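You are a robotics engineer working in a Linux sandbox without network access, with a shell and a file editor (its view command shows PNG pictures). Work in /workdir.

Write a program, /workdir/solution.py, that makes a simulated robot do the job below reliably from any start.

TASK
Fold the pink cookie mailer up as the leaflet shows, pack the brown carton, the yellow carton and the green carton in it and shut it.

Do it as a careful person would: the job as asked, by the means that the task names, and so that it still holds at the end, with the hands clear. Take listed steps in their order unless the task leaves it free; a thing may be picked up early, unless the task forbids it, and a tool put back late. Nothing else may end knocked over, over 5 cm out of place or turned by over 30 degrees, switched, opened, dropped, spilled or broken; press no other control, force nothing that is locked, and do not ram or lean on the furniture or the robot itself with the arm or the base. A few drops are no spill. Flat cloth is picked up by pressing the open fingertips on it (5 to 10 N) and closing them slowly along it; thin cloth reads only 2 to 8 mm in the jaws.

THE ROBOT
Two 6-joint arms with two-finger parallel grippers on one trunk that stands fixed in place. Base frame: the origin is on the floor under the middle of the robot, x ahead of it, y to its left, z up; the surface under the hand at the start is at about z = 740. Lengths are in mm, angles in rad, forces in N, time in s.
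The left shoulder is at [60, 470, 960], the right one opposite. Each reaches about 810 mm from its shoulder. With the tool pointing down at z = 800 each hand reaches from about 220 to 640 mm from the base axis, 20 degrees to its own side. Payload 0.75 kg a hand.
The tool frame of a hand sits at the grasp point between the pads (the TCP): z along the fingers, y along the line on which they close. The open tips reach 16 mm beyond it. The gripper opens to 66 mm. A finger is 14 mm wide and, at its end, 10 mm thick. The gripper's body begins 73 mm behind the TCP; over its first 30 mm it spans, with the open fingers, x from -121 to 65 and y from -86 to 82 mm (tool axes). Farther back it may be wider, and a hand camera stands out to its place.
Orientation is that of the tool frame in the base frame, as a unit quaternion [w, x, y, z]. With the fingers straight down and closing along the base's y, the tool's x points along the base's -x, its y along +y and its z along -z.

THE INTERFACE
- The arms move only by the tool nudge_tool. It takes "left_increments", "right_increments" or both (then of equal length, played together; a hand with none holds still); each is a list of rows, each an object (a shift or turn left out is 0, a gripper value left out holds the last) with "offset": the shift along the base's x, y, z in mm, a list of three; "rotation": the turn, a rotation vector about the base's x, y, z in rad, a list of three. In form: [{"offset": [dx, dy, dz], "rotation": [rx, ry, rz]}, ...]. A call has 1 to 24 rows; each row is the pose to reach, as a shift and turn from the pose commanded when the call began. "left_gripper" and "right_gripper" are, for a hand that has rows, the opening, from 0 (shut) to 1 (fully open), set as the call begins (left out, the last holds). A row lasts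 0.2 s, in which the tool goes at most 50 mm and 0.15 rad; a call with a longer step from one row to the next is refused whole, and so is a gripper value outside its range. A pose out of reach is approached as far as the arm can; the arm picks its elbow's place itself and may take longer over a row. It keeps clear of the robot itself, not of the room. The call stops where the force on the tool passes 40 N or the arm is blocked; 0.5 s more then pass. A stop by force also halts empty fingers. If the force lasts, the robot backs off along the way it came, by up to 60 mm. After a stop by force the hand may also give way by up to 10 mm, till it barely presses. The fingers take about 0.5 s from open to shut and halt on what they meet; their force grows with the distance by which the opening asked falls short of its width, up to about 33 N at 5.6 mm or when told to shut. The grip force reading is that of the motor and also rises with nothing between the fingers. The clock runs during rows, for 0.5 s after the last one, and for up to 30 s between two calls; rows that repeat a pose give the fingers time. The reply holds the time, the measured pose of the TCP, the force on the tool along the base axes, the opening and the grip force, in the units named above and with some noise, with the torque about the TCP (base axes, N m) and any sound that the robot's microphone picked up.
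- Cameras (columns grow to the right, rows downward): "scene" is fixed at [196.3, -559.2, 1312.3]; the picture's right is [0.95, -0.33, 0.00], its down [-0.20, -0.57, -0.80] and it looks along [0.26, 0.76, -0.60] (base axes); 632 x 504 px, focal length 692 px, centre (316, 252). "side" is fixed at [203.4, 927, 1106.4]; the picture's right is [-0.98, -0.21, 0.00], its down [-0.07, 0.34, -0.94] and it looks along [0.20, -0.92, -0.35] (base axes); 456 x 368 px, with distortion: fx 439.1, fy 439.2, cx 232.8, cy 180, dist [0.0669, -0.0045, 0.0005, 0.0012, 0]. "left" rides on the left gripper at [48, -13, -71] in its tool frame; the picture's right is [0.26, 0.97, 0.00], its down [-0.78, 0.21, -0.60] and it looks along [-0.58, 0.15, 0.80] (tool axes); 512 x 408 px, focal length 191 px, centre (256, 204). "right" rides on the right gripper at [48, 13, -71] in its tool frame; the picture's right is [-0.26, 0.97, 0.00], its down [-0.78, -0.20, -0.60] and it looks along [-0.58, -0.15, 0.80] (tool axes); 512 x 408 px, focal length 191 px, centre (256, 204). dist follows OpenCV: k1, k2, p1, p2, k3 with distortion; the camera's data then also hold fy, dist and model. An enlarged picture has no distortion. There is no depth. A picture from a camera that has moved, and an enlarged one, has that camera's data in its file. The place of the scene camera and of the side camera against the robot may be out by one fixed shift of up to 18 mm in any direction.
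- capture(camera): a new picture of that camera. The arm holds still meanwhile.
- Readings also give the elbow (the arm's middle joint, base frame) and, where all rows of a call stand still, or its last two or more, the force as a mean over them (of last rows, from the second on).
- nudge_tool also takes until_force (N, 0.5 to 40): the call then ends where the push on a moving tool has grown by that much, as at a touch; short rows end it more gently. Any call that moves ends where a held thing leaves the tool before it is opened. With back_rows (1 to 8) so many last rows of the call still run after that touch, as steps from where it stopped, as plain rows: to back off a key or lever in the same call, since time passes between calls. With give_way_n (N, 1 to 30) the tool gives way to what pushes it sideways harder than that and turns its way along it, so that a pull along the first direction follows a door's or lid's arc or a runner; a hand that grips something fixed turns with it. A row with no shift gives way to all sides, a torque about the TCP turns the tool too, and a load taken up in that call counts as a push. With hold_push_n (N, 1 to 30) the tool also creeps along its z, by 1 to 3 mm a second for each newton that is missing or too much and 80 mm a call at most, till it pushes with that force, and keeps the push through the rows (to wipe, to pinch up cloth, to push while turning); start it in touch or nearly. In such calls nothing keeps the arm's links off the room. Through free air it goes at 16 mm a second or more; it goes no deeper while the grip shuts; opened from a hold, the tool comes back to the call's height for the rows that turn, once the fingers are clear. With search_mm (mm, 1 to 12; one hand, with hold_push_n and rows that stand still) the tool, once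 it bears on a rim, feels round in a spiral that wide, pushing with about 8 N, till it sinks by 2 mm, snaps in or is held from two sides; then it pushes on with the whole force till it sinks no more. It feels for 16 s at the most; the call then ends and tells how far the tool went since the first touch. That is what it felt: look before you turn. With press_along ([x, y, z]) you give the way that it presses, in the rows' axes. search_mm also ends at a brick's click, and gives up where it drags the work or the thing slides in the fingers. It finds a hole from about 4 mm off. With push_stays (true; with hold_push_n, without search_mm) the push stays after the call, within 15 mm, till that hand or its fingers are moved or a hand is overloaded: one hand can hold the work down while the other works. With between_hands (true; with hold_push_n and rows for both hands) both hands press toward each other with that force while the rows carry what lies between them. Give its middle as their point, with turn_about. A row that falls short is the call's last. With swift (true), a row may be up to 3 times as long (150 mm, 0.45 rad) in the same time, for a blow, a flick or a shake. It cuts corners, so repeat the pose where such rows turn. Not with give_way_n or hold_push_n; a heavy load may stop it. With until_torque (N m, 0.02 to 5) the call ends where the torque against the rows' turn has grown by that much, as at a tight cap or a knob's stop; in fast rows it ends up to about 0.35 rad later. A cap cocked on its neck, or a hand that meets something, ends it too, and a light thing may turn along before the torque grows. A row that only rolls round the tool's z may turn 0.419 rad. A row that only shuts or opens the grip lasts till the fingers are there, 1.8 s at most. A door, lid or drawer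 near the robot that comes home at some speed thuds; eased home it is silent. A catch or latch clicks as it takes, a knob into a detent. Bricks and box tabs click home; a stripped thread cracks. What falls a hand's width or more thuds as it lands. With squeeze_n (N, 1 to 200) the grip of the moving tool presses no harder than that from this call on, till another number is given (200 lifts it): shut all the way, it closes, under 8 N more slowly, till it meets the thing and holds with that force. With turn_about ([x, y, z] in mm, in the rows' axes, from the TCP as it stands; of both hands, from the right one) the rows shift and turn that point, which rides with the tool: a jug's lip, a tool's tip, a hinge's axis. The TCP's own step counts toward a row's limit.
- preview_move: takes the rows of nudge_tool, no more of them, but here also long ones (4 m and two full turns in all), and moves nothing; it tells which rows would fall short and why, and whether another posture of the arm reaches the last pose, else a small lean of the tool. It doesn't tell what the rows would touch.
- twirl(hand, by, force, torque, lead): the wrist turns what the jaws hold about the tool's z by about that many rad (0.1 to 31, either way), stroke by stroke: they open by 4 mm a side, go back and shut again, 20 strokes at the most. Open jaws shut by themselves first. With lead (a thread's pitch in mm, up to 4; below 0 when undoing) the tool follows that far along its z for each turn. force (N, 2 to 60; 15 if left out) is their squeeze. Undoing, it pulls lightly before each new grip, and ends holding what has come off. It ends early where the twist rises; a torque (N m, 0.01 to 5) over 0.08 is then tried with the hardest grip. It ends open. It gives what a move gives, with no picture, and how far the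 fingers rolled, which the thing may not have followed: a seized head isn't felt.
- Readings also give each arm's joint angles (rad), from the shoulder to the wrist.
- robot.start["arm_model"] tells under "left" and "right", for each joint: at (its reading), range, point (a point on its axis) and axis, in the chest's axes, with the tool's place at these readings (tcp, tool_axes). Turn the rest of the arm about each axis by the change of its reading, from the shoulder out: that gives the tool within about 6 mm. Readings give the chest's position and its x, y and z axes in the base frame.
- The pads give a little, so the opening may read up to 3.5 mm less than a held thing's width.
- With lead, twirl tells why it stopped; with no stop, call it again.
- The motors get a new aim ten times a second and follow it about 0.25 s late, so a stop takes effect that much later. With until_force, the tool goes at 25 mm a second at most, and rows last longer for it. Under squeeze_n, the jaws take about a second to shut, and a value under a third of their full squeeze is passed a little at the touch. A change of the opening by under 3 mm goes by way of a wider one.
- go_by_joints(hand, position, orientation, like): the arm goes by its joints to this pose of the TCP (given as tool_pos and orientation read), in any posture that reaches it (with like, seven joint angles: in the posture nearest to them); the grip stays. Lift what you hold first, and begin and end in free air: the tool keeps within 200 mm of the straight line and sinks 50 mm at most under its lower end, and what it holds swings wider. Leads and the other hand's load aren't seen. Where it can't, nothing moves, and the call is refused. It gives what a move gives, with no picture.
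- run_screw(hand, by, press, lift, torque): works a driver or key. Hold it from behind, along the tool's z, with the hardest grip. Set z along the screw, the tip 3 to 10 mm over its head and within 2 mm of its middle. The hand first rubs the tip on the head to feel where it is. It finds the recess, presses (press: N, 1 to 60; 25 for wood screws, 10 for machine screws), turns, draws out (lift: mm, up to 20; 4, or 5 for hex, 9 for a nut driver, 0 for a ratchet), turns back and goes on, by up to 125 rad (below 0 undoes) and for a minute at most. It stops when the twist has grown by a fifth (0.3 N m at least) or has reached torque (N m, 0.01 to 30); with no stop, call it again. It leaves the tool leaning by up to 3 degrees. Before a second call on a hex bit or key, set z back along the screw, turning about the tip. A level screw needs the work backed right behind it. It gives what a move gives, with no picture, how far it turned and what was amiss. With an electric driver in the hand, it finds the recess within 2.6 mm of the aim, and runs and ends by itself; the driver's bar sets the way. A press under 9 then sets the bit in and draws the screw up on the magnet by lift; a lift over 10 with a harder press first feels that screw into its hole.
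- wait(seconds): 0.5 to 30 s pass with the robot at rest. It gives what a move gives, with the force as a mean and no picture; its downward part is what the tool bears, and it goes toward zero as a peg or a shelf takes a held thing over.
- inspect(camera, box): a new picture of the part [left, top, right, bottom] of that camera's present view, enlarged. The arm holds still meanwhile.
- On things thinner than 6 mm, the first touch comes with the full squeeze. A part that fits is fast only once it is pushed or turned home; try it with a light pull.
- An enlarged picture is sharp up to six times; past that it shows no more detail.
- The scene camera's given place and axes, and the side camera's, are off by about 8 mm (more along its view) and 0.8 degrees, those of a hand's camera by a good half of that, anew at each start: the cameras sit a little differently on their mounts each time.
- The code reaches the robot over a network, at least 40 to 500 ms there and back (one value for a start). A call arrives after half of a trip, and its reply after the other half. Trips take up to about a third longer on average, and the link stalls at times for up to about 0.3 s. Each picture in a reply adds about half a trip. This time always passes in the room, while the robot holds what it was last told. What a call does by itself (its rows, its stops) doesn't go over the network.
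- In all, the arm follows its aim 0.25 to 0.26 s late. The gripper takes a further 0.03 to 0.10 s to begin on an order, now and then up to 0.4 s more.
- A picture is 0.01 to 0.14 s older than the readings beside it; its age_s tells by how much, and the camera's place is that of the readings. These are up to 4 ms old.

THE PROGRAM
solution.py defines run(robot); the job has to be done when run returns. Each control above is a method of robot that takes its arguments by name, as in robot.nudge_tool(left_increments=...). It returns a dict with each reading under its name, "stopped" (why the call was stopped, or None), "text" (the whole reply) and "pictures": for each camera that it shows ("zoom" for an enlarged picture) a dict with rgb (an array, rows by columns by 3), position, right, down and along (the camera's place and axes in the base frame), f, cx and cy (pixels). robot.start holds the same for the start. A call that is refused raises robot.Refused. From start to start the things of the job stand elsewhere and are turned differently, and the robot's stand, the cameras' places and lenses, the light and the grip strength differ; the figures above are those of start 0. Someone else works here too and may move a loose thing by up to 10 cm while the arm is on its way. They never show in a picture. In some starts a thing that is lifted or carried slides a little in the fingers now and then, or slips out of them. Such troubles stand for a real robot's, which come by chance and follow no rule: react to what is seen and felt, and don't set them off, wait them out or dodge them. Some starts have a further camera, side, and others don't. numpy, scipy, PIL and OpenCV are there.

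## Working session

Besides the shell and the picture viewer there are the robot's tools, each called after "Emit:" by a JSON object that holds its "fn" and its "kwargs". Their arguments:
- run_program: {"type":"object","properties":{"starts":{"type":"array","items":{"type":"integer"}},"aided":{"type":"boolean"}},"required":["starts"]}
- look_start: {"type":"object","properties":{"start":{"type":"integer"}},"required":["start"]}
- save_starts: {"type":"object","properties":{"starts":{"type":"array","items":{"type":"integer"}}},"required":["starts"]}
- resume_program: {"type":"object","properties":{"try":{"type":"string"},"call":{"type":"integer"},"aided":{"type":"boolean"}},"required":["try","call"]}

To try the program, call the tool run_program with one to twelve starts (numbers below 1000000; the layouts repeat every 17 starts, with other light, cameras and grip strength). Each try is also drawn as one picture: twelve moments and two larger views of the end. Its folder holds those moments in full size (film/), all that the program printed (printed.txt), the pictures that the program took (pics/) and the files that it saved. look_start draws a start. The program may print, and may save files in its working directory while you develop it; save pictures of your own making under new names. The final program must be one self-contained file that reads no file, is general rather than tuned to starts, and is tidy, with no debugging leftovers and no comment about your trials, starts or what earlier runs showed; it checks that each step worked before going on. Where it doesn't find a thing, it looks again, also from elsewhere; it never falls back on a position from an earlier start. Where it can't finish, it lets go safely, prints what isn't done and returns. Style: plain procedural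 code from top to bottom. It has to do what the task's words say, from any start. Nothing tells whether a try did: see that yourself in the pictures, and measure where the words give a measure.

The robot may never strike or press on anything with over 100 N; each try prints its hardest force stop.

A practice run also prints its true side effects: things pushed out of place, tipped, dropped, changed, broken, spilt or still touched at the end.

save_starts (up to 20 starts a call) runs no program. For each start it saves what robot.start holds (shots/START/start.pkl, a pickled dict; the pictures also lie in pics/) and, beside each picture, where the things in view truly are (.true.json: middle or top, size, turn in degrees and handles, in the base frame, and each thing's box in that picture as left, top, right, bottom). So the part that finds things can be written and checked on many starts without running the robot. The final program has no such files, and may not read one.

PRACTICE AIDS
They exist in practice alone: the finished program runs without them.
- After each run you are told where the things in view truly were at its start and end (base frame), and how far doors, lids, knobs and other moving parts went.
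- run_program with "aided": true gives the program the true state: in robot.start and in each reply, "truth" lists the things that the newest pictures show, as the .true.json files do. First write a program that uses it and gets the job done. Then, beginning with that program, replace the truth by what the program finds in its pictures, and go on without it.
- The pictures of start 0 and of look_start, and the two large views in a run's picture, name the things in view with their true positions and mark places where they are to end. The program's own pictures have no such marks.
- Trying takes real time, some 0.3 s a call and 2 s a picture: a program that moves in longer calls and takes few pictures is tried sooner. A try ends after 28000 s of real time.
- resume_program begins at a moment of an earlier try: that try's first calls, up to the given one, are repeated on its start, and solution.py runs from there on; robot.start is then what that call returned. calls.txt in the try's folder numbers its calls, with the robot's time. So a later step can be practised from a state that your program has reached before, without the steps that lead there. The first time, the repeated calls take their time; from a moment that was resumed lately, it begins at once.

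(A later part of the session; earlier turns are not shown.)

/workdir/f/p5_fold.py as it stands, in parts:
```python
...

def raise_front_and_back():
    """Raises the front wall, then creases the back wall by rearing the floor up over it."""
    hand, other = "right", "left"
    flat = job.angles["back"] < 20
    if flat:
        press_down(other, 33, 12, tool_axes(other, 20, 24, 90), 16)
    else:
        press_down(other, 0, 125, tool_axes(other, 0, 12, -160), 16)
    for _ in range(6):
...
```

```bash
cd /workdir; sed -n '/==== slide_blank/,$p' runs/102_start12/trace.txt | head -110 | sed 's/<wrapped:1808//; s/raise_front_and_back/rfb/g' | cut -c1-260
```

```text
==== slide_blank
116 t252 slide_blank:1047 l tip[ 25.  114.6  75.4] err[ 1.1 -1.1 -1. ] F[1.  0.2 2.4] w0.1 r tip[  26.5 -170.4   76.2] err[ 0.   0.3 -0.1] F[1.7 1.5 1.6] w0.0 
       [367.1 105.8   7.6]
119 t255 slide_blank:1049 l tip[ 24.2 115.5  13.7] err[ 0.3 -0.2 -0.7] F[ 1.4 -1.   1.9] w0.1 r tip[  27.7 -171.2   15.3] err[ 1.2 -0.4  0.9] F[0.6 1.  2.1] w0.0 
120 t258 slide_blank:1050 l tip[ 23.2 115.5   5.3] err[-0.7 -0.1 -1.1] F[ 5.1 -4.6 10.1] w0.1 r tip[  27.6 -170.7    6.1] err[ 1.1 -0.  -0.3] F[ 8.2  7.7 13.9] w0.0 
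121 t262 slide_blank:1051 l tip[-57.8 186.7   6.9] err[-2.2  0.1  0.5] F[ 5.4 -6.1  3.3] w0.1 r tip[ 22.  -83.1   5.9] err[-5.9  5.8 -0.5] F[-2.  -3.6 11.9] w0.0 
122 t264 slide_blank:1052 l tip[-55.7 187.   17.1] err[-0.1  0.5  0.7] F[ 0.7 -1.5 -3.2] w0.1 r tip[ 28.6 -88.1  14.9] err[ 0.6  0.7 -1.5] F[ 1.8  2.5 -1.9] w0.0 
123 t265 slide_blank:1054 l tip[ 21.6 115.2  97. ] err[ 0.2 -0.9  0.6] F[-0.1  0.8 -3.9] w0.1 r tip[  29.2 -171.2   95.3] err[ 0.3  0.2 -1.1] F[-2.7 -0.4 -2.7] w0.0 
124 t268 look:891 l tip[ -2.6 119.7 220.2] err[ 0.4 -0.9  0.8] F[ 1.5 -2.5 -0.3] w65.8 r tip[-84.6 -73.8 219.7] err[1.  0.3 0.6] F[4.5 5.3 0.2] w65.9 
       [318.5 164.   20.6]
==== rfb
129 t276 press_down:945<rfb:1099 l tip[21.9  8.3 63.3] err[-3.3  2.5  9.2] F[-2.6  3.   2.2] w0.0 
130 t277 press_down:945<rfb:1099 l tip[23.8  5.4 53.5] err[-1.3 -0.4 -0.6] F[-1.9  2.9  1.3] w0.0 
       [318.5 164.   20.6]
133 t280 press_down:947<rfb:1099 l tip[25.9  4.7 18.7] err[ 0.8 -1.   1.6] F[-0.9  1.1  3.1] w0.0 
134 t282 press_down:948<rfb:1099 l tip[23.6  7.9  6.3] err[-1.5  2.1 -2.8] F[ 3.  -5.4 11.4] w0.0 
135 t284 look:891<rfb:1103 r tip[-83.5 -77.  219.4] err[-1.1  1.1  0.3] F[3.5 5.2 0.1] w65.9 
       [317.5 166.   20.6]
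139 t288 scoop_front:1070<rfb:1106 r tip[-87.1 -43.2  77.9] err[1.5 1.2 1.7] F[-2.3 -2.1  1.4] w65.9 
140 t291 scoop_front:1071<rfb:1106 r tip[-84.1 -44.4  13.2] err[0.4 0.  0. ] F[-4.1 -3.3  1.9] w65.9 
141 t293 scoop_front:1072<rfb:1106 r tip[-83.4 -44.2   9.3] err[0.1 0.2 0.1] F[-3.8 -3.6  2.3] w65.9 
142 t294 scoop_front:1075<rfb:1106 r tip[-83.3 -45.5   6.5] err[ 0.2 -1.  -0.7] F[0.9 2.  6.9] w65.7 
143 t297 scoop_front:1076<rfb:1106 l tip[22.5  5.5  6.9] err[-2.7  2.  -2.3] F[ 9.2 -0.  13.7] w0.0 r tip[-79.2 -46.    6.1] err[-2.6 -1.6 -1.1] F[-6.7  2.6 19.6] w65.9 
144 t299 scoop_front:1080<rfb:1106 l tip[20.1  6.3  8.1] err[-5.1  2.8 -1.1] F[-1.8  1.4  3.5] w0.0 r tip[-75.7 -47.3   7.7] err[-31.8  -2.8 -50.5] F[ 2.   0.5 -0.5] w65.9 stopped in row 5 (left hand): the force on the tool passed its limit at 40 N (the readin
145 t300 let_go:1662 l tip[23.1  0.6  9.8] err[ 2.9 -5.5  1.6] F[-2.3  6.5 14.7] w21.0 
146 t302 let_go:1664 l tip[38.9 22.3 48.2] err[ 3.3 -3.7 -3.2] F[ 2.4 -2.9 -2.7] w22.1 
147 t304 let_go:1665 l tip[ 39.7  81.  235.7] err[ 4.1 -4.9 -2.2] F[ 0.8 -0.8 -4.3] w22.1 
148 t306 let_go:1662 r tip[-75.2 -45.6   6.7] err[ 0.4  1.6 -1.1] F[ 3.9  2.4 -0.8] w65.9 
149 t308 let_go:1664 r tip[-71.7 -70.8  56.8] err[2.  4.  7.3] F[ 5.9  4.8 -2. ] w65.9 
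150 t310 let_go:1665 r tip[ -72.6 -129.3  245.6] err[1.1 5.5 7.1] F[-1.8  0.3 -2.2] w65.9 
151 t316 look:891 l tip[ -1.3 114.5 217.7] err[ 6.9 -5.8 -1.5] F[ 1.3 -2.8  1.1] w65.8 r tip[-79.6 -73.9 223.7] err[2.5 4.5 4.5] F[ 0.5 -0.3  2.3] w65.9 
152 t317 look:891 l tip[ -2.7 116.2 216.6] err[ 5.3 -4.  -2.6] F[ 2.6 -2.8  1.3] w65.8 r tip[-79.6 -73.9 223.7] err[2.5 4.5 4.5] F[0.3 0.3 0.6] w65.9 
       [333.6 168.6  21.6]
==== rfb
157 t325 press_down:945<rfb:1099 l tip[25.9  5.9 60.6] err[0.8 0.4 6.3] F[-2.8  2.7  1.1] w0.1 
158 t326 press_down:945<rfb:1099 l tip[28.   2.1 50.9] err[ 3.1 -3.4 -3.3] F[-2.8  3.4  1.2] w0.1 
       [333.6 168.6  21.6]
161 t329 press_down:947<rfb:1099 l tip[30.2  1.4 14.5] err[ 5.2 -4.  -2.8] F[-1.3  2.   2.2] w0.1 
162 t332 press_down:948<rfb:1099 l tip[26.9  5.3  5.8] err[ 1.9 -0.2 -3.5] F[ 2.2 -3.8 13.5] w0.1 
163 t333 look:891<rfb:1103 r tip[-81.6 -74.  222.8] err[1.8 2.8 3.6] F[-3.7 -5.  -1. ] w65.9 
       [333.6 168.6  21.6]
167 t337 scoop_front:1070<rfb:1106 r tip[-87.8 -43.4  79.5] err[0.5 1.  3.3] F[-6.1 -3.6  1.1] w65.9 
168 t340 scoop_front:1071<rfb:1106 r tip[-84.5 -42.6  16.4] err[-0.4  1.8  3.2] F[-5.5 -4.3  2.4] w65.9 
169 t342 scoop_front:1072<rfb:1106 r tip[-82.4 -43.7  12.4] err[0.7 0.7 3.2] F[-4.9 -3.3  1.5] w65.9 
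170 t343 settle:350<scoop_front:1073 r tip[-82.8 -44.5   8.5] err[ 0.3 -0.2 -0.8] F[1.  1.2 1.5] w65.9 
171 t344 scoop_front:1075<rfb:1106 r tip[-83.7 -45.1   6.7] err[-0.6 -0.7 -0.5] F[-0.3 -0.7  9.4] w65.9 
172 t347 scoop_front:1076<rfb:1106 l tip[27.1  5.   6.5] err[ 2.1 -0.5 -2.8] F[10.5 -1.7 16.4] w0.1 r tip[-79.9 -45.4   5.8] err[-3.7 -1.  -1.5] F[-5.   3.8 23.2] w65.9 
173 t349 scoop_front:1080<rfb:1106 l tip[24.6  6.   6.1] err[-0.4  0.6 -3.3] F[ 3.8  3.  15.9] w0.1 r tip[-72.7 -47.9   9.8] err[-29.2  -3.5 -48.5] F[-0.8 -0.3 -0.8] w65.9 stopped in row 4 (left hand): the force on the tool passed its limit at 40 N (the readin
174 t350 let_go:1662 l tip[24.3  2.6 10. ] err[-0.3 -3.3  3.9] F[-0.1  3.  11.8] w21.5 
175 t351 let_go:1664 l tip[40.5 24.8 48.7] err[ 0.7 -2.1 -0.1] F[ 2.5 -3.7 -2.8] w22.2 
176 t354 let_go:1665 l tip[ 42.1  84.7 239.2] err[ 2.3 -2.3  1.1] F[ 0.  -0.8 -2.6] w22.2 
177 t355 let_go:1662 r tip[-73.3 -48.    7.2] err[-0.7 -0.3 -2.7] F[ 2.3 -0.3 10.9] w65.9 
178 t357 let_go:1664 r tip[-70.5 -75.6  50.2] err[ 1.7  0.1 -1.1] F[ 5.7  4.  -3.1] w65.9 
179 t360 let_go:1665 r tip[ -70.3 -134.7  236.4] err[ 2.   1.1 -2.2] F[-1.9 -0.5 -2.5] w65.9 
180 t366 look:891 l tip[ -2.3 116.8 220.8] err[ 3.8 -3.7  1.5] F[ 2.8 -2.7  1. ] w65.5 r tip[-82.1 -75.3 226.5] err[1.3 1.3 7.3] F[-1.4 -1.1 -1.4] w65.9 
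181 t367 look:891 l tip[ -4.  117.7 220.3] err[ 1.9 -2.8  0.9] F[ 3.7 -2.3  0.1] w65.5 r tip[-81.8 -74.9 227.3] err[1.6 1.7 8.1] F[-0.7 -0.2 -0.6] w65.9 
       [346.7 173.3  22.6]
==== rfb
186 t375 press_down:945<rfb:1099 l tip[23.3  6.9 65.9] err[-1.8  1.3 11.6] F[-2.4  3.   0.8] w0.0 
187 t376 press_down:945<rfb:1099 l tip[26.   3.9 56.5] err[ 1.2 -1.7  2.2] F[-2.1  3.7  2. ] w0.0 
       [346.7 173.3  22.6]
190 t379 press_down:947<rfb:1099 l tip[27.2  2.7 18.9] err[ 2.2 -2.9  1.6] F[-1.2  1.5  2.1] w0.0 
191 t381 press_down:948<rfb:1099 l tip[25.8  7.1  6.3] err[ 0.9  1.5 -3. ] F[ 3.  -4.9 10.8] w0.0 
192 t382 look:891<rfb:1103 r tip[-85.6 -75.3 219.8] err[-0.8 -0.2  0.7] F[-4.5 -5.4 -1.8] w65.9 
       [345.7 174.3  22.6]
196 t387 scoop_front:1070<rfb:1106 r tip[-89.1 -45.   76.5] err[-0.8 -0.5  0.3] F[-6.2 -3.9  0.7] w65.9 
197 t390 scoop_front:1071<rfb:1106 r tip[-85.5 -46.1  12.1] err[-1.4 -1.6 -1.2] F[-5.3 -4.3  1.6] w65.9 
198 t391 scoop_front:1072<rfb:1106 r tip[-84.  -45.2  10. ] err[-1.  -0.8  0.8] F[-5.9 -4.   1.8] w65.9 
199 t392 settle:350<scoop_front:1073 r tip[-83.  -44.4   8.1] err[ 0.1  0.  -1.1] F[-6.8 -4.   2.4] w65.9 
200 t394 settle:350<scoop_front:1073 r tip[-81.9 -43.4  11.6] err[1.2 1.1 2.4] F[-1.1 -0.9  0.2] w65.9 
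201 t394 settle:350<scoop_front:1073 r tip[-81.1 -42.2  12.4] err[2.  2.2 3.1] F[ 4.2  4.3 -1.4] w65.9 
202 t396 scoop_front:1075<rfb:1106 r tip[-81.5 -44.1   7. ] err[ 1.6  0.3 -0.3] F[ 4.7  3.4 10.8] w65.9 
203 t399 scoop_front:1076<rfb:1106 l tip[25.5  6.5  6.5] err[ 0.1  2.2 -2.8] F[11.5  0.3 14.9] w0.0 r tip[-79.3 -45.2   5.8] err[-3.  -0.9 -1.5] F[-4.2  2.7 25.3] w65.9 
204 t403 scoop_front:1080<rfb:1106 l tip[27.6  7.5  6.4] err[ 2.1  3.2 -2.8] F[4.4 5.  8.4] w0.0 r tip[-43.3 -47.   55.6] err[ 0.2 -2.5 -2.6] F[-14.3  -9.    3.5] w65.9 
205 t406 scoop_front:1082<rfb:1106 l tip[22.   6.   6.7] err[-3.3  1.6 -2.6] F[ 6.6 -1.7 11.6] w0.0 r tip[ -0.  -49.1  44.4] err[ 5.1 -4.8  3.1] F[-13.3  -4.6   3.7] w65.9 
206 t409 scoop_front:1083<rfb:1106 l tip[22.3  6.   6.5] err[-3.1  1.6 -2.7] F[-2.3  1.1  4.7] w0.0 r tip[-76.8 -41.6 104.7] err[-0.4  2.9 -1.5] F[ 0.1 -1.6 -2.7] w65.9 
207 t412 look:891<rfb:1103 r tip[-81.8 -73.3 220.2] err[3.  1.8 1. ] F[5.2 5.7 0.9] w65.9 
      front=53 [352.7 174.2  29.6]
211 t417 rfb:1111 r tip[-76.2 -61.6  86.9] err[-0.1  0.2 -1.5] F[-8.5 -4.6  0.4] w65.9 
212 t419 rfb:1112 r tip[-75.6 -62.   34.6] err[ 0.5 -0.2  0.2] F[1.9 0.5 2.1] w65.9 
213 t421 rfb:1113 l tip[20.5  6.6  7.4] err[ 0.6  1.7 -1.8] F[-0.1  1.   7.3] w0.0 r tip[-35.  -60.1  27.4] err[-11.8   1.7  -1. ] F[-0.3  1.2  1.6] w65.9 right hand out of reach, approached as far as the arm can: row 7 (row 7: joint 2 at its end (1 is at the 
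214 t423 rfb:1114 r tip[-41.4 -60.   14.4] err[ 10.1   1.9 -14. ] F[2.7 2.1 4.9] w2.6 right hand out of reach, approached as far as the arm can: row 1 (row 1: joint 2 at its end (1 is at the shoulder); short by 9.0 mm and 0.017 rad)
215 t425 lift_off:953<rfb:1116 l tip[20.3  4.6 19.3] err[ 0.6 -0.2 -0. ] F[ 1.4 -3.2 -3.7] w0.0 
216 t426 lift_off:954<rfb:1116 l tip[21.   3.8 89.5] err[ 1.2 -0.9  0.2] F[-0.7  1.1 -3.1] w0.0 
217 t432 rfb:1117 l tip[ 53.3 162.  243.9] err[ 0.   1.5 -2.1] F[ 0.4 -1.8 -1.9] w0.0 
218 t433 seat:966<rfb:1118 r tip[-41.6 -60.7  12.8] err[  9.7   1.2 -15.6] F[ 8.6  5.9 10.5] w2.6 right hand out of reach, approached as far as the arm can: row 1 (row 1: joint 2 at its end (1 is at the shoulder); short by 23.0 mm and 0.035 rad)
219 t436 carry:976<rfb:1121 r tip[-29.1 -50.6  14. ] err[19.1  9.5  1.4] F[5.9 5.8 5. ] w2.6 
220 t439 carry:976<rfb:1121 r tip[-30.8 -25.4  14. ] err[18.3 35.2  1.3] F[2.6 8.2 5. ] w2.6 right hand out of reach, approached as far as the arm can: row 6 (row 6: the arm would meet the robot's body; short by 4.0 mm and 0.017 rad)
221 t441 look:891<rfb:1123 l tip[-71.8  89.6 219.3] err[1.3 0.8 0.1] F[ 0.2 -1.4  1.9] w66.3 
      front=103 [307.   64.3  -7.4]
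225 t445 press_down:945<rfb:1132 l tip[91.  63.8 55.8] err[0.9 0.6 1.8] F[-4.7  2.4  0.2] w0.0 
      front=103 [307.   64.3  -7.4]
228 t448 press_down:947<rfb:1132 l tip[94.2 62.3 18.2] err[ 3.9 -0.8  1.2] F[-1.9  1.2  1.8] w0.0 
229 t451 press_down:948<rfb:1132 l tip[87.4 64.   4.9] err[-2.7  0.9 -4.1] F[-0.3 -0.8 15.7] w0.0 
230 t457 rfb:1133 l tip[103.1  84.5   4.2] err[12.5 21.3 -4.7] F[11.6 11.  17.9] w0.0 r tip[ 15.1 -40.1  97.3] err[-38.6  21.  -18. ] F[-16.8 -30.   16.9] w3.7 
231 t459 rfb:1133 l tip[103.1  84.5   4.2] err[12.5 21.3 -4.7] F[10.8 11.5 17.7] w0.0 r tip[ 72.5 -37.7 115.5] err[18.7 23.1  0.2] F[-11.5 -18.3  21. ] w2.8 
232 t462 lift_off:953<rfb:1134 l tip[93.1 70.2 12.1] err[ 2.9  7.1 -6.9] F[10.4 -1.  -7.6] w0.0 
233 t463 lift_off:954<rfb:1134 l tip[92.4 70.3 20.9] err[ 2.2  7.1 -8. ] F[ 9.1 -1.8 -7.6] w0.0 
234 t465 rfb:1135 l tip[129.9 220.3 119.4] err[-0.   0.4 -0.6] F[ 4.6 -2.3 -0.5] w0.0 
235 t468 rfb:1138 r tip[121.8 -39.2  83.6] err[-6.  21.8 -2.7] F[5.4 5.6 7.9] w2.5 right hand out of reach, approached as far as the arm can: row 10 (row 10: joint 2 at its end (1 is at the shoulder); short by 6.0 mm and 0.017 rad)
236 t474 rfb:1139 r tip[-15.9 -34.8 103. ] err[-5.4 25.9 12.1] F[1.3 4.2 4.1] w2.5 
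237 t476 carry:976<rfb:1140 r tip[-24.2 -34.8  94.4] err[-6.2 25.9  9.3] F[2.  5.7 0.5] w2.5 
238 t479 rfb:1141 r tip[-53.6 -37.5  20.3] err[-3.5 23.4  7.5] F[0.3 2.  3.8] w2.5 
239 t480 carry:976<rfb:1142 r tip[-52.  -36.8  18.4] err[-1.8 24.1  5.6] F[-3.1 -3.5  2.9] w2.5 
240 t482 unpinch:980<rfb:1143 r tip[-51.3 -38.   16.2] err[-1.1 22.9  3.4] F[-2.4 -3.1  0.8] w49.6 
241 t483 unpinch:981<rfb:1143 r tip[-49.8 -58.3  72.8] err[ 0.3 25.1  4.4] F[ 3.1  4.7 -2.1] w49.6 
242 t484 unpinch:982<rfb:1143 r tip[ -51.1 -129.2  121.5] err[-1.  24.2  3. ] F[ 2.7  3.2 -2.1] w49.6 
243 t487 look:891 l tip[-47.6 106.7 219.3] err[ 1.4  0.5 -0. ] F[ 2.1 -3.8  0.3] w65.8 r tip[-48.3 -83.2 221. ] err[-0.2 23.5  2.1] F[-0.4 -0.7 -2.7] w65.6 
      front=30 back=68 [383.7  48.4   9.6]
==== crease_front
```

```bash
cd /workdir; ls -lt dev | head -50; grep -n "def scoop" -A45 dev/st*.py | head -150
```

```text
total 2448
-rw-r--r-- 1 agent agent    6460 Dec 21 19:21 mock2.py
-rw-r--r-- 1 agent agent    7848 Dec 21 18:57 st5.py
-rw-r--r-- 1 agent agent     237 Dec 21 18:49 e.py
-rw-r--r-- 1 agent agent    6896 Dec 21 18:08 st4.py
-rwxr-xr-x 1 agent agent     315 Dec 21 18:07 vt.sh
-rw-r--r-- 1 agent agent   10899 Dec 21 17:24 lib3.py
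-rw-r--r-- 1 agent agent    2723 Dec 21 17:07 st3.py
-rw-r--r-- 1 agent agent    5553 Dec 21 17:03 st2.py
-rw-r--r-- 1 agent agent    4217 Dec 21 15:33 coll.py
-rw-r--r-- 1 agent agent     599 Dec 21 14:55 m2.py
-rw-r--r-- 1 agent agent     343 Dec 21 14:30 o2.py
-rw-r--r-- 1 agent agent     609 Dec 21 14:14 o1.py
-rw-r--r-- 1 agent agent    3674 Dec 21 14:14 opt.py
-rw-r--r-- 1 agent agent    4979 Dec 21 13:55 st.py
-rw-r--r-- 1 agent agent    7971 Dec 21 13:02 ex.py
-rw-r--r-- 1 agent agent    1165 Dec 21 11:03 mock.py
-rw-r--r-- 1 agent agent     977 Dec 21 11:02 an14.py
-rw-r--r-- 1 agent agent    1297 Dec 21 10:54 top2.py
-rw-r--r-- 1 agent agent     568 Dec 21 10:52 an13.py
-rw-r--r-- 1 agent agent     365 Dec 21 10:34 an12.py
-rw-r--r-- 1 agent agent     318 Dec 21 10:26 an11.py
-rw-r--r-- 1 agent agent     831 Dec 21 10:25 an10.py
-rw-r--r-- 1 agent agent    1267 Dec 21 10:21 an9.py
-rw-r--r-- 1 agent agent     954 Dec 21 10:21 an8.py
-rw-r--r-- 1 agent agent    1731 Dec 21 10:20 an7.py
-rwxr-xr-x 1 agent agent      77 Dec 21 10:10 mk.sh
-rw-r--r-- 1 agent agent     406 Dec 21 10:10 chk.py
-rw-r--r-- 1 agent agent    4759 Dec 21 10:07 cal2.py
-rw-r--r-- 1 agent agent    8790 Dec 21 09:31 lib2.py
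-rw-r--r-- 1 agent agent    1760 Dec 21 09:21 an6.py
-rw-r--r-- 1 agent agent    2180 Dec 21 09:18 an5.py
-rw-r--r-- 1 agent agent 2260130 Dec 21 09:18 cal.pkl
-rw-r--r-- 1 agent agent     864 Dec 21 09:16 an4.py
-rw-r--r-- 1 agent agent    4122 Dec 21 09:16 vis1.py
-rw-r--r-- 1 agent agent    2372 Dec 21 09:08 an3.py
-rw-r--r-- 1 agent agent     770 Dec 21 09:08 an2.py
-rw-r--r-- 1 agent agent    7170 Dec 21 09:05 lib1.py
-rw-r--r-- 1 agent agent    2486 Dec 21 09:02 fit0.py
-rw-r--r-- 1 agent agent    2893 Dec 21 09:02 model.py
-rw-r--r-- 1 agent agent    1046 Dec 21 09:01 outl.py
-rwxr-xr-x 1 agent agent     257 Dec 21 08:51 sh.sh
-rw-r--r-- 1 agent agent    1078 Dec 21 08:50 an.py
-rw-r--r-- 1 agent agent    3748 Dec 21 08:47 lib0.py
-rw-r--r-- 1 agent agent     734 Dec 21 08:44 top.py
-rw-r--r-- 1 agent agent     910 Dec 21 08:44 util.py
-rw-r--r-- 1 agent agent     832 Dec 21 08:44 geo.py
-rw-r--r-- 1 agent agent     633 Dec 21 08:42 sheet.py
```

```bash
cd /workdir; sed -n '/==== raise_front/,$p' runs/102_start9/trace.txt | head -36 | sed 's/<wrapped:1808//; s/raise_front_and_back/rfb/g' | cut -c1-220;  sed -n '/==== crease_front/,$p' runs/102_start12/trace.txt | head -16 | sed 's/<wrapped:1808//; s/raise_front_and_back/rfb/g' | cut -c1-220
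```

```text
==== rfb
145 t267 press_down:945<rfb:1099 l tip[23.5 10.6 62.9] err[-1.7  4.8  8.8] F[-1.8  3.4  0.9] w0.3 
146 t268 press_down:945<rfb:1099 l tip[25.4  5.3 54.4] err[ 0.3 -0.6  0.3] F[-2.   3.4  1.1] w0.3 
       [315.1 164.9  21.3]
149 t270 press_down:947<rfb:1099 l tip[27.   2.7 19. ] err[ 1.9 -2.9  1.9] F[-0.9  0.4  2.2] w0.3 
150 t272 press_down:948<rfb:1099 l tip[26.3  7.4  6.7] err[ 1.1  1.5 -2.4] F[ 2.5 -3.3 11. ] w0.3 
151 t273 look:891<rfb:1103 r tip[-83.9 -74.9 217.6] err[-0.9  2.2 -1.3] F[4.1 5.3 1.4] w66.0 
       [313.1 165.9  21.3]
155 t277 scoop_front:1070<rfb:1106 r tip[-87.  -44.9  79.5] err[ 1.7 -0.4  3.3] F[-4.1 -3.7  1.5] w66.0 
156 t280 scoop_front:1071<rfb:1106 r tip[-83.4 -44.8  16.6] err[ 1.1 -0.3  3.4] F[-4.2 -3.7  1.9] w66.0 
157 t281 scoop_front:1072<rfb:1106 r tip[-83.4 -44.6   9.8] err[ 0.1 -0.2  0.6] F[-3.9 -3.6  1.9] w66.0 
158 t282 scoop_front:1075<rfb:1106 r tip[-82.5 -45.5   6.2] err[ 1. -1. -1.] F[ 0.3  1.6 10.5] w65.9 
159 t284 scoop_front:1076<rfb:1106 l tip[25.3  7.   6.2] err[-1.2  2.8 -2.8] F[10.3 -2.  13.8] w0.3 r tip[-78.  -45.5   6.4] err[-1.4 -1.1 -0.9] F[-3.9  3.4 23.1] w66.0 
160 t288 scoop_front:1080<rfb:1106 l tip[27.3  7.4  6.9] err[ 0.7  3.2 -2.1] F[1.9 2.2 5.6] w0.3 r tip[-36.6 -49.7  57.2] err[ 7.2 -5.1 -1. ] F[-5.4 -3.7  1.3] w66.0 
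161 t291 scoop_front:1082<rfb:1106 l tip[21.   7.2  6. ] err[-5.5  2.9 -3.1] F[ 6.4 -2.2 13.7] w0.3 r tip[  9.5 -58.7  39.8] err[ 14.9 -14.1  -1.3] F[-7.4 -5.   2. ] w66.0 
162 t294 scoop_front:1083<rfb:1106 l tip[24.   7.5  6.9] err[-2.5  3.3 -2.2] F[-1.8  0.5  5.1] w0.3 r tip[-77.2 -43.  102.9] err[-0.4  1.6 -3.3] F[ 0.3 -0.1 -3.5] w66.0 
163 t297 look:891<rfb:1103 r tip[-82.7 -75.8 217.1] err[ 0.3  1.3 -1.9] F[ 4.7  5.1 -0.5] w66.0 
      front=4 [314.1 164.9  24.3]
167 t301 scoop_front:1070<rfb:1106 r tip[-89.4 -44.3  77.1] err[-0.7  0.2  0.9] F[-3.6 -3.   1. ] w66.0 
168 t304 scoop_front:1071<rfb:1106 r tip[-83.4 -43.8  14.3] err[1.  0.6 1.1] F[-5.  -3.2  1.8] w66.0 
169 t305 scoop_front:1072<rfb:1106 r tip[-83.3 -44.2   9.3] err[0.1 0.2 0. ] F[-3.8 -2.7  1.7] w66.0 
170 t307 scoop_front:1078<rfb:1106 l tip[23.4  7.5  7.1] err[-2.8  3.3 -2. ] F[ 8.5 -1.8 10.6] w0.3 r tip[-75.1 -48.6   6.2] err[ 1.3 -4.1 -2. ] F[-10.   -2.2   3.8] w66.0 
171 t310 scoop_front:1080<rfb:1106 l tip[25.5  8.2  6.8] err[-0.8  3.9 -2.3] F[1.6 4.8 7.2] w0.3 r tip[-41.9 -51.4  51.1] err[ 2.  -6.8 -4.9] F[-11.6  -6.6   2. ] w66.0 
172 t313 scoop_front:1082<rfb:1106 l tip[22.2  7.   6.2] err[-4.   2.8 -2.9] F[ 8.4  0.1 12. ] w0.3 r tip[  0.4 -49.8  42.9] err[ 6.  -5.4  1.6] F[-13.3  -2.9   4. ] w66.0 
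173 t316 scoop_front:1083<rfb:1106 l tip[24.7  5.7  7.8] err[-1.5  1.5 -1.3] F[-2.8  1.9  4. ] w0.3 r tip[-77.1 -44.3 103.7] err[-0.4  0.2 -2.5] F[ 0.3  0.1 -1.9] w66.0 
174 t320 look:891<rfb:1103 r tip[-87.8 -71.7 218.9] err[-0.8  0.4 -0.1] F[5.1 4.6 0.5] w66.0 
      front=44 [329.  170.   33.3]
178 t324 scoop_front:1070<rfb:1106 r tip[-89.  -44.6  76.9] err[-0.3 -0.   0.7] F[-6.9 -2.2  0.4] w66.0 
179 t326 scoop_front:1071<rfb:1106 r tip[-68.2 -44.4  39. ] err[ 0.2  0.1 -0.1] F[-7.1 -3.   1.6] w66.0 
180 t327 scoop_front:1072<rfb:1106 r tip[-65.7 -43.9  35.3] err[1.7 0.6 0.2] F[-7.6 -2.9  1.7] w66.0 
181 t328 settle:350<scoop_front:1073 r tip[-69.2 -45.8  31.9] err[-1.7 -1.3 -3.1] F[ 8.2  3.9 -2.6] w66.0 
182 t329 settle:350<scoop_front:1073 r tip[-68.2 -45.5  35.4] err[-0.8 -1.   0.3] F[-3.8 -1.6 -0.4] w66.0 
183 t329 settle:350<scoop_front:1073 r tip[-68.1 -45.   35.4] err[-0.7 -0.4  0.3] F[-4.7 -1.3  1.4] w66.0 
184 t331 scoop_front:1078<rfb:1106 l tip[8.1 7.8 6.6] err[-3.2  3.7 -2.5] F[ 6.6 -3.   8.1] w0.3 r tip[-55.  -48.8  39. ] err[ 5.3 -4.3  4.9] F[-10.1  -2.7   3.3] w66.0 
185 t335 scoop_front:1080<rfb:1106 l tip[8.1 8.2 6.6] err[-3.1  4.1 -2.5] F[-0.4 -0.9  7.7] w0.3 r tip[-42.  -48.4  45.8] err[ 1.8 -3.9 -0.4] F[-11.7  -4.4   1.4] w66.0 
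186 t337 scoop_front:1082<rfb:1106 l tip[7.4 8.1 6.6] err[-3.8  4.1 -2.5] F[ 4.4 -1.   9.2] w0.3 r tip[-21.7 -48.2  46.6] err[-16.1  -3.8   5.4] F[-12.7  -2.    2.8] w66.0 right hand out of reach, approached as far as th
==== crease_front
248 t493 press_down:945<crease_front:1150 l tip[ -4.4 115.4  50.3] err[-1.1  1.6 -0.4] F[-3.4  4.   1.6] w0.0 
      front=30 back=68 [383.7  48.4   9.6]
251 t496 press_down:947<crease_front:1150 l tip[ -3.1 115.7  12.4] err[ 0.2  1.8 -1.3] F[ 0.5 -0.5  1.7] w0.0 
252 t498 press_down:948<crease_front:1150 l tip[ -5.6 114.7   3.4] err[-2.3  0.9 -2.3] F[ 3.7 -4.7 14.3] w0.0 
253 t503 crease_front:1158 r tip[-110.    -6.4   88.6] err[ 2.5 22.5  3.3] F[-2.8 -6.3  0.3] w0.0 
254 t505 crease_front:1159 r tip[-112.1   -5.6   26.1] err[ 0.4 23.3  3.8] F[0.6 2.6 1.2] w0.0 
255 t509 crease_front:1160 l tip[ -5.2 116.7   3.9] err[-1.8  2.8 -1.8] F[ 4.1  1.1 14.7] w0.0 r tip[-8.9 -5.6 31.7] err[ 0.6 23.3 11. ] F[-12.3  -8.9  16.4] w0.0 
256 t512 crease_front:1162 l tip[ -5.8 116.7   4. ] err[-2.4  2.7 -1.7] F[-4.   5.  10.5] w0.0 r tip[-71.5  -5.7  49.5] err[ 2.9 23.2  3.5] F[ 4.9  7.  -1.6] w0.0 
257 t514 crease_front:1163 r tip[-71.5  -6.2 107.2] err[ 2.9 22.7  1.3] F[-1.7 -1.7 -2.9] w0.0 
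258 t516 lift_off:953<crease_front:1164 l tip[ -2.2 112.8  16. ] err[ 1.  -1.   0.3] F[ 1.3 -1.1 -2.8] w0.0 
259 t518 lift_off:954<crease_front:1164 l tip[ -2.5 114.   75.3] err[ 0.8  0.2 -0.3] F[-0.2  0.7 -3.3] w0.0 
260 t522 look:891 l tip[-31.2 113.3 219.6] err[-0.7 -1.3  0.3] F[ 2.8 -3.6  0.6] w66.0 r tip[-60.4 -72.4 223.7] err[ 4.6 23.1  4.7] F[ 2.9  5.4 -0.6] w65.5 
      front=74 back=68 lfe=-14 [398.8  53.   16.6]
==== crease_front
265 t528 press_down:945<crease_front:1150 l tip[ -4.  115.   51.3] err[-0.6  1.2  0.7] F[-1.5  3.1  0.9] w0.0 
```

```bash
cd /workdir; cat dev/st.py; grep -n "def sync" -A14 dev/lib3.py
```

```text
def world(R): return g.B[1].T@R
def slide(x,y,yaw,press=13):
    g.what='drag'; p0,a0=g.B[0],yaw_of(g.B[1]); p1=V(x,y,p0[2])
    def spot(h,t,k): return p0+(p1-p0)*k+rz(a0+(yaw-a0)*k)@t
    def cost(h,t): return sum(max(0,280-p[0])*3+max(0,math.hypot(p[0]-60,p[1]-470*SIDE[h])-610)*2+max(0,p[0]-450)*.3 for p in (spot(h,t,k) for k in (0,.5,1)))-abs(t[1])*.1
    T={h:min((V(u,SIDE[h]*v,3.3) for u,v in ((25,180),(25,125),(78,112),(160,105),(80,60),(150,60))),key=lambda t:cost(h,t)) for h in H2}; print(T)
    R={h:lean(90*SIDE[h],18,0) for h in H2}
    def W(k,dz,f=None): return {h:(spot(h,T[h],k)+Z*dz-R[h]@low(R[h]),R[h],NOF if f is None else f[h]) for h in H2}
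    def play(seq,step,**kw): both({h:[w[h] for w in seq] for h in H2},step,**kw)
    down={h:-Z*press for h in H2}; pull={}
    for h in H2: d=spot(h,T[h],1)-spot(h,T[h],0); pull[h]=down[h]+d/max(norm(d),10)*.4*press
    goj2(W(0,70),{h:0 for h in H2}); play([W(0,8)],12); play([W(0,0),W(0,0,down)],3,free=False)
    grab={h:meas(h)[0]-W(0,0)[h][0] for h in H2}; play([W(k,0,pull) for k in np.linspace(0,1,6)],9,free=False); E=W(1,0,pull)
    for _ in range(3):
        miss={h:(W(1,0)[h][0]+grab[h]-meas(h)[0])*V(1,1,0) for h in H2}; print('miss',miss,force('left'),force('right'))
        if max(norm(m) for m in miss.values())<3: break
        E={h:(E[h][0]+miss[h],*E[h][1:]) for h in H2}; play([E],5,free=False)
    g.B=(p1,rz(yaw)); play([W(1,0,down),W(1,0),W(1,10)],5,free=False); play([W(1,90)],30)
def wall_now(name,mock): return mock if mocked() else g.T[name]['now']
def front_up():
    h='left'; v=68; g.what='front'; R=ry(-3)@lean(90,28,-90); c=V(low(R)[0],-33,14)
    def pad(u,z,fu=0,fz=0): return C(V(u,v,z),R,c,V(fu,0,fz))
    goj(h,pad(-120,60),grip=66)
    hold('right',V(18,-20,0),world(lean(-90,33,90)),22)
    for k in range(8):
        refind(); b0=wall_now('front wall',(0,9,25,65)[min(k,3)])
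        if b0>55: break
        e=-51.4-57.4*cos(b0); gap=min(57.4*sin(b0),18); z0=57.4*sin(b0)-gap
        go(h,pad(e-8,z0+7),step=7); go(h,pad(e-7,z0+3),step=2); settle(h)
        if b0<6:
            go(h,[pad(e-7,1),pad(e-7,1,0,-5)],step=2,free=False)
            held(h,[pad(e,1,3,-6),pad(e+1,1,8,-8),pad(e+1,1,8,-20)],4,22); print('push',at(h,c),g.B[1].T@force(h))
            W=[pad(e+1,1,11,0)]+[pad(-51.4-56*cos(b),1+56*sin(b),11*cos(b)+2*sin(b),3*cos(b)-11*sin(b)) for b in (5,10,20,30,40)]; top=40
        else:
            top=115 if b0>14 else 68
            def z(b): return max(.5,57.4*sin(b)-gap) if b<=70 else np.interp(b,[70,95],[54-gap,36])
            W=[pad(e-3,z(b0))]+[pad(-51.4-(57.4*cos(b) if b<90 else z(b)/math.tan(math.radians(b))),z(b),np.interp(b,[b0,b0+8,60,90,115],[4,7,7,7,9])) for b in np.linspace(b0,top,14)]
        held(h,W,6,22); print('lifted',at(h,c),g.B[1].T@force(h),g.B[1].T@force('right')); see('',(-50,0,30),150)
        a=at(h,c); held(h,[pad(a[0]-15,min(a[2],38)),pad(-118 if top<90 else -95,min(a[2],38))],10,22)
    g.ang={'front':65}; p,R=g.aim[h]; go(h,(p+Z*50,R)); unhold('right',90); refind()
def reared(theta,pitch,v=62,s=27,push=0,turn=0):
    G=ry(pitch); Q=ry(theta)
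    return C(V(51.4,0,1.35)+Q@V(-102.8,0,0)+G@V(0,v,s),G@lean(90,25,-90),f=Q@V(push,0,turn))
def carry(h,pose,x,y,yaw):
    p0,a0=g.B[0],yaw_of(g.B[1]); W=[]
    for k in np.linspace(0,1,5)[1:]: g.B=(p0+(V(x,y,p0[2])-p0)*k,rz(a0+(yaw-a0)*k)); W.append(pose())
    go(h,W,step=12,free=False)
def back_up():
    h,o='left','right'; g.what='back'; p,R,_=reared(0,0)
    goj(h,(p+Z*45+g.B[1]@V(-9,0,0),R),grip=66); go(h,(p+g.B[1]@V(-9,0,0),R),step=10); settle(h); go(h,[(p+g.B[1]@V(-9,0,0),R)],grip=0,free=False); show(h,'pinched'); g.ang={'front':90}
    go(h,reared(0,0),free=False); carry(h,lambda:reared(0,0),298,135,-16); see('turned')
    hold(o,V(96,-72,0),ry(16)@lean(-90,20,0),20); save('held')
    pitch=lambda b:np.interp(b,[0,90,127],[0,10,27])
    b0=0
    for a in (30,60,90):
        held(h,[reared(b,pitch(b),push=np.interp(b,[0,70,90],[2,3,12]),turn=min(3.5,b/12)) for b in np.linspace(b0,a,6)[1:]],8,20,0); b0=a; see('rear %d'%a,(50,0,60),200); show(h)
    unhold(o,20); go(o,C(V(130,-200,120),lean(-90,15,0))); see('alone',(50,0,60),200); save('alone')
    for a in (110,126):
        go(h,[reared(b,pitch(b),push=np.interp(b,[90,126],[12,6]),turn=4) for b in np.linspace(b0,a,5)[1:]],step=8,free=False); b0=a; see('rear %d'%a,(50,0,60),200); show(h)
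    call('wait',seconds=30); see('waited',(50,0,60),200)
    for a in (80,40,0):
        go(h,[reared(b,pitch(b),push=np.interp(b,[60,90,110,126],[0,6,8,6])) for b in np.linspace(b0,a,7)[1:]],step=12,free=False); b0=a; see('down %d'%a,(50,0,60),200)
    g.ang={'front':90,'back':78}; carry(h,lambda:reared(0,0),350,100,0); save('moved')
    go(h,[reared(0,k)[:2]+(-Z*4,) for k in (10,20,28)],step=8,free=False); see('front over'); call('wait',seconds=30)
    go(h,[reared(0,k) for k in (15,0,-10)],step=8,free=False); go(h,[reared(0,-10)],grip=50,free=False); p,R=g.aim[h]; go(h,(p-R[:,2]*70,R)); refind()
88:def sync(h,goal):
89-    q=solve(h,*goal); p,R=fk(h,q+slack(h,q)[0]); x,y,z,w=Rot.from_matrix(R).as_quat()
90-    call('go_by_joints',hand=h,position=p.tolist(),orientation=[w,x,y,z],like=np.insert(q,2,0).tolist())
91-    g.cmd[h]=(p,R); g.aim[h]=goal; g.q[h]=jq(h); g.s[h]=np.clip((q-jq(h))/slack(h,q)[1],-1,1)
92-GIVE=V(8,3.5,3.5,8,6.5,15)*1e-6
93-NOF=np.zeros(3)
94-def full(w): return w if len(w)==3 else (*w,NOF)
95-def rows(ps,grip=None,free=True,again=False,**kw):
96-    """ps: hand -> list of (true place, axes, force to exert)."""
97-    n=max(len(v) for v in ps.values()); C={}; speed={}; moved={}
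98-    for h,v in ps.items():
99-        C[h]=[]; q=g.q[h]; s=g.s[h]; run=np.zeros(6); v=[full(w) for w in v]; bent=q+g.bend[h]
100-        for p,R,f in v+[v[-1]]*(n-len(v)):
101-            q=tik(h,p+g.off[h],R,q); J=fk(h,q,True)[2]; g.bend[h]=GIVE*(J.T@np.r_[f,np.cross(R[:,2]*14,f)])
102-            dq=q+g.bend[h]-bent; bent=bent+dq; s=np.clip(s+dq/.0015,-1,1); a,d=slack(h,q)
```

```bash
cd /workdir; cat dev/st2.py; for r in 06 07 08 09; do for d in runs/${r}?_start*; do grep -l "front" $d/printed.txt >/dev/null 2>&1 && echo -n "$d "; done; done | cut -c1-900
```

```text
def ori(h,fw,out,roll): return ry(fw)@lean(90*SIDE[h],out,roll*SIDE[h])
def table_at(x,xs,rows_): return [np.interp(x,xs,c) for c in zip(*rows_)]
def unpinch(h,back=0):
    if back: go(h,[reared(0,0)],step=8,free=False)
    go(h,[g.aim[h]],grip=50,free=False); p,R=g.aim[h]; go(h,(p-R[:,2]*60,R))
def need(ok,why):
    if not ok and not mocked(): raise SystemError(why)
def gripped(h): return 1.2<g.r[h+'_grip_width']<4.5
def front_up2():
    h,o='right','left'; v=-55; g.what='front'; R=rz(8)@ori(h,-4,33,-90); c=V(low(R)[0],33*np.sign(-R[0,1]),14)
    def pad(u,z,fu=0,fz=0): return C(V(u,v,z),R,c,V(fu,0,fz))
    goj(h,pad(-120,70),grip=66)
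    hold(o,V(33,12,0),ori(o,20,24,90),16)
    for k in range(7):
        refind(); b0=wall_now('front wall',(0,65)[min(k,1)])
        if b0>52: break
        e=-51.4-57.4*cos(b0); gap=min(57.4*sin(b0),14); z0=57.4*sin(b0)-gap
        go(h,pad(e-7,z0+7),step=7); go(h,pad(e-6,z0+3),step=2); settle(h)
        if b0<5:
            go(h,[pad(e-6,1),pad(e-6,1,0,-5)],step=2,free=False)
            held(h,[pad(e,1,3,-6),pad(e+1,1,8,-8),pad(e+1,1,8,-20)],4,16)
        else: held(h,[pad(e-3,z0+2),pad(e+1,z0+2,7,-2)],4,16)
        gap=max(gap-2,0)
        def edge(b): return pad(-51.4-56.4*cos(b),57.4*sin(b)-gap,np.interp(b,[0,30,65],[9,7,4]),np.interp(b,[0,20,65],[1,2,-2]))
        held(h,[edge(b) for b in np.linspace(b0,65,14)],6,16); print('lifted',at(h,c))
        held(h,[pad(-66,46-gap/2,4,-3),pad(-55,38,6,-2),pad(-37,35,8,-3)],6,16); see('',(-50,0,30),150)
        g.ang={'front':65}; held(h,[pad(-60,38),pad(-100,38),pad(-116,36)],12,16)
    need(b0>52,'front wall'); g.ang={'front':90}
    g.grip=27; p,R,_=reared(0,0); held(h,[(p+g.B[1]@V(-15,0,0),R),(p+g.B[1]@V(28,0,0),R)],8,16); go(h,(p,R,-Z*2),step=9,grip=0,free=False); show(h,'pinched')
    need(gripped(h),'pinch'); unhold(o,80); goj(o,(V(350,330,900),ori(o,0,0,0))); seat(h); refind()
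def seat(h):
    p,R=g.aim[h]; go(h,[(p,R,-Z*6)],free=False); g.grip=tob(tip(h))[2]-1.35; print('grip',g.grip)
def reared(theta,pitch,v=-62,push=0,turn=0):
    G=ry(pitch); Q=ry(theta)
    return C(V(51.4,0,1.35)+Q@V(-102.8,0,0)+G@V(0,v,g.grip),G@ori('right',0,22,-90),f=Q@V(push,0,turn))
def back_up2(top=132):
    h,o='right','left'; g.what='back'
    go(h,reared(0,0),free=False); carry(h,lambda:reared(0,0),320,70,0); go(h,reared(0,14),free=False); carry(h,lambda:reared(0,14),286,30,-14); see('turned')
    hold(o,V(96,72,0),ori(o,14,25,0),18)
    pitch=lambda b:np.interp(b,[0,90,135],[14,15,38])
    held(h,[reared(b,pitch(b),push=np.interp(b,[0,70,90],[2,3,12]),turn=min(3.5,b/12)) for b in np.linspace(0,90,16)[1:]],8,18,0); see('rear 90',(50,0,60),200); show(h)
    unhold(o,20); go(o,C(V(130,220,120),ori(o,0,15,0)))
    go(h,[reared(b,pitch(b),push=np.interp(b,[90,132],[12,7]),turn=4.5) for b in np.linspace(90,top,8)[1:]],step=8,free=False); show(h)
    call('wait',seconds=30); see('waited',(50,0,60),200)
    go(h,[reared(b,pitch(b),push=np.interp(b,[60,90,110,132],[0,6,8,7])) for b in np.linspace(top,50,12)[1:]],step=12,free=False)
    carry(h,lambda:reared(45,10),340,25,-7); go(h,[reared(b,b/5) for b in (35,20,10,0)],step=12,free=False)
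    g.ang={'front':90,'back':68}; carry(h,lambda:reared(0,0),375,20,0)
    go(h,[reared(0,k)[:2]+(-Z*4,) for k in (10,20,28)],step=8,free=False); see('front over'); go(h,[reared(0,15)],step=8,free=False)
def front_over(h,top=158,b0=55):
    """the other hand holds the side panel"""
    s=SIDE[h]; g.what='over'; c=V(0,0,14); Rf=lambda b:ori(h,np.interp(b,[70,top],[0,-8]),10,-165)
    def pad(b,r,f=0): return C(V(-51.4-r*cos(b)-8*sin(b)**2,s*30,1.3+r*sin(b)-2*cos(b)),Rf(b),c,V(sin(b),0,cos(b))*f)
    goj(h,C(V(-115,s*30,85),Rf(0),c),grip=0); go(h,C(V(-113,s*30,22),Rf(0),c),step=12)
    g.ang_path=lambda k:{'front':50+(top-50)*k}
    held(h,[pad(b,np.interp(b,[40,70,110,top],[45,36,42,46]),max(0,b-60)/90*7) for b in np.linspace(35,top,16)],8,18); see('over',(-30,0,30),160); show(h); call('wait',seconds=30)
    g.ang_path=lambda k:{'front':top+(88-top)*k}
    held(h,[pad(b,48,max(0,b-85)/65*7) for b in np.linspace(top,70,6)],12,18); p,R=g.aim[h]; go(h,(p+Z*60,R)); see('front',(-30,0,30),160)
def ear(h,k,wall=88,over=145,wait=5):
    """k=-1 front, +1 back"""
    s=SIDE[h]; g.what='ear'; name=('fear' if k<0 else 'bear')+h[0].upper(); c=V(0,0,14); W=[]
    for b in np.linspace(-35,over,13):
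        w=wall if k<0 else wall+np.interp(b,[0,40,90,145],[0,6,0,-12]); up=V(k*cos(w),0,sin(w)); n=V(-k*sin(w),0,cos(w))
        e=V(0,s,0)*cos(b)+n*sin(b); m=n*cos(b)-V(0,s,0)*sin(b)
        R=ori(h,0,20,-165) if k<0 else ori(h,np.interp(b,[0,60],[10,-5]),50,-70)
        W.append(C(V(k*51.4,s*90,1.3)+up*(20 if k<0 else np.interp(b,[0,50],[30,17]))+e*np.interp(b,[25,60],[35,31])-m*11,R,c,m*np.clip(b/50,0,3)))
    p,R,_=W[0]; goj(h,(p+g.B[1]@V(0,s*60,70),R),grip=0); go(h,[(p+g.B[1]@V(0,s*40,12),R),W[0]],step=15)
    g.ang_path=lambda t:{name:max(0,-35+(over+35)*t)}
    go(h,W,step=9,free=False); see('ear in',(0,60*s,30),150); show(h); call('wait',seconds=wait)
    g.ang[name]=75; p,R,_=W[6]
    go(h,[w[:2] for w in W[-2:5:-2]]+[(p+g.B[1]@V(0,s*45,25),R),(p+g.B[1]@V(0,s*70,70),R)],step=14,free=False); see('ear out',(0,60*s,30),150)
def pinch_front2(h):
    g.what='pinch'; s=SIDE[h]; p,R,_=C(V(-53,s*getattr(g,'pv',55),getattr(g,'pz',28)),ori(h,0,getattr(g,'pl',20),90)); goj(h,(p-R[:,2]*60,R),grip=50); go(h,(p,R),step=12); settle(h); go(h,[(p,R,-Z*2)],grip=0,free=False); show(h,'pinched'); need(gripped(h),'pinch')
def away(h): p,R=g.aim[h]; go(h,(p+g.B[1]@V(0,SIDE[h]*90,40),R))
runs/067_start12 runs/069_start12 runs/070_start12 runs/072_start12 runs/073_start12 runs/075_start12 
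```

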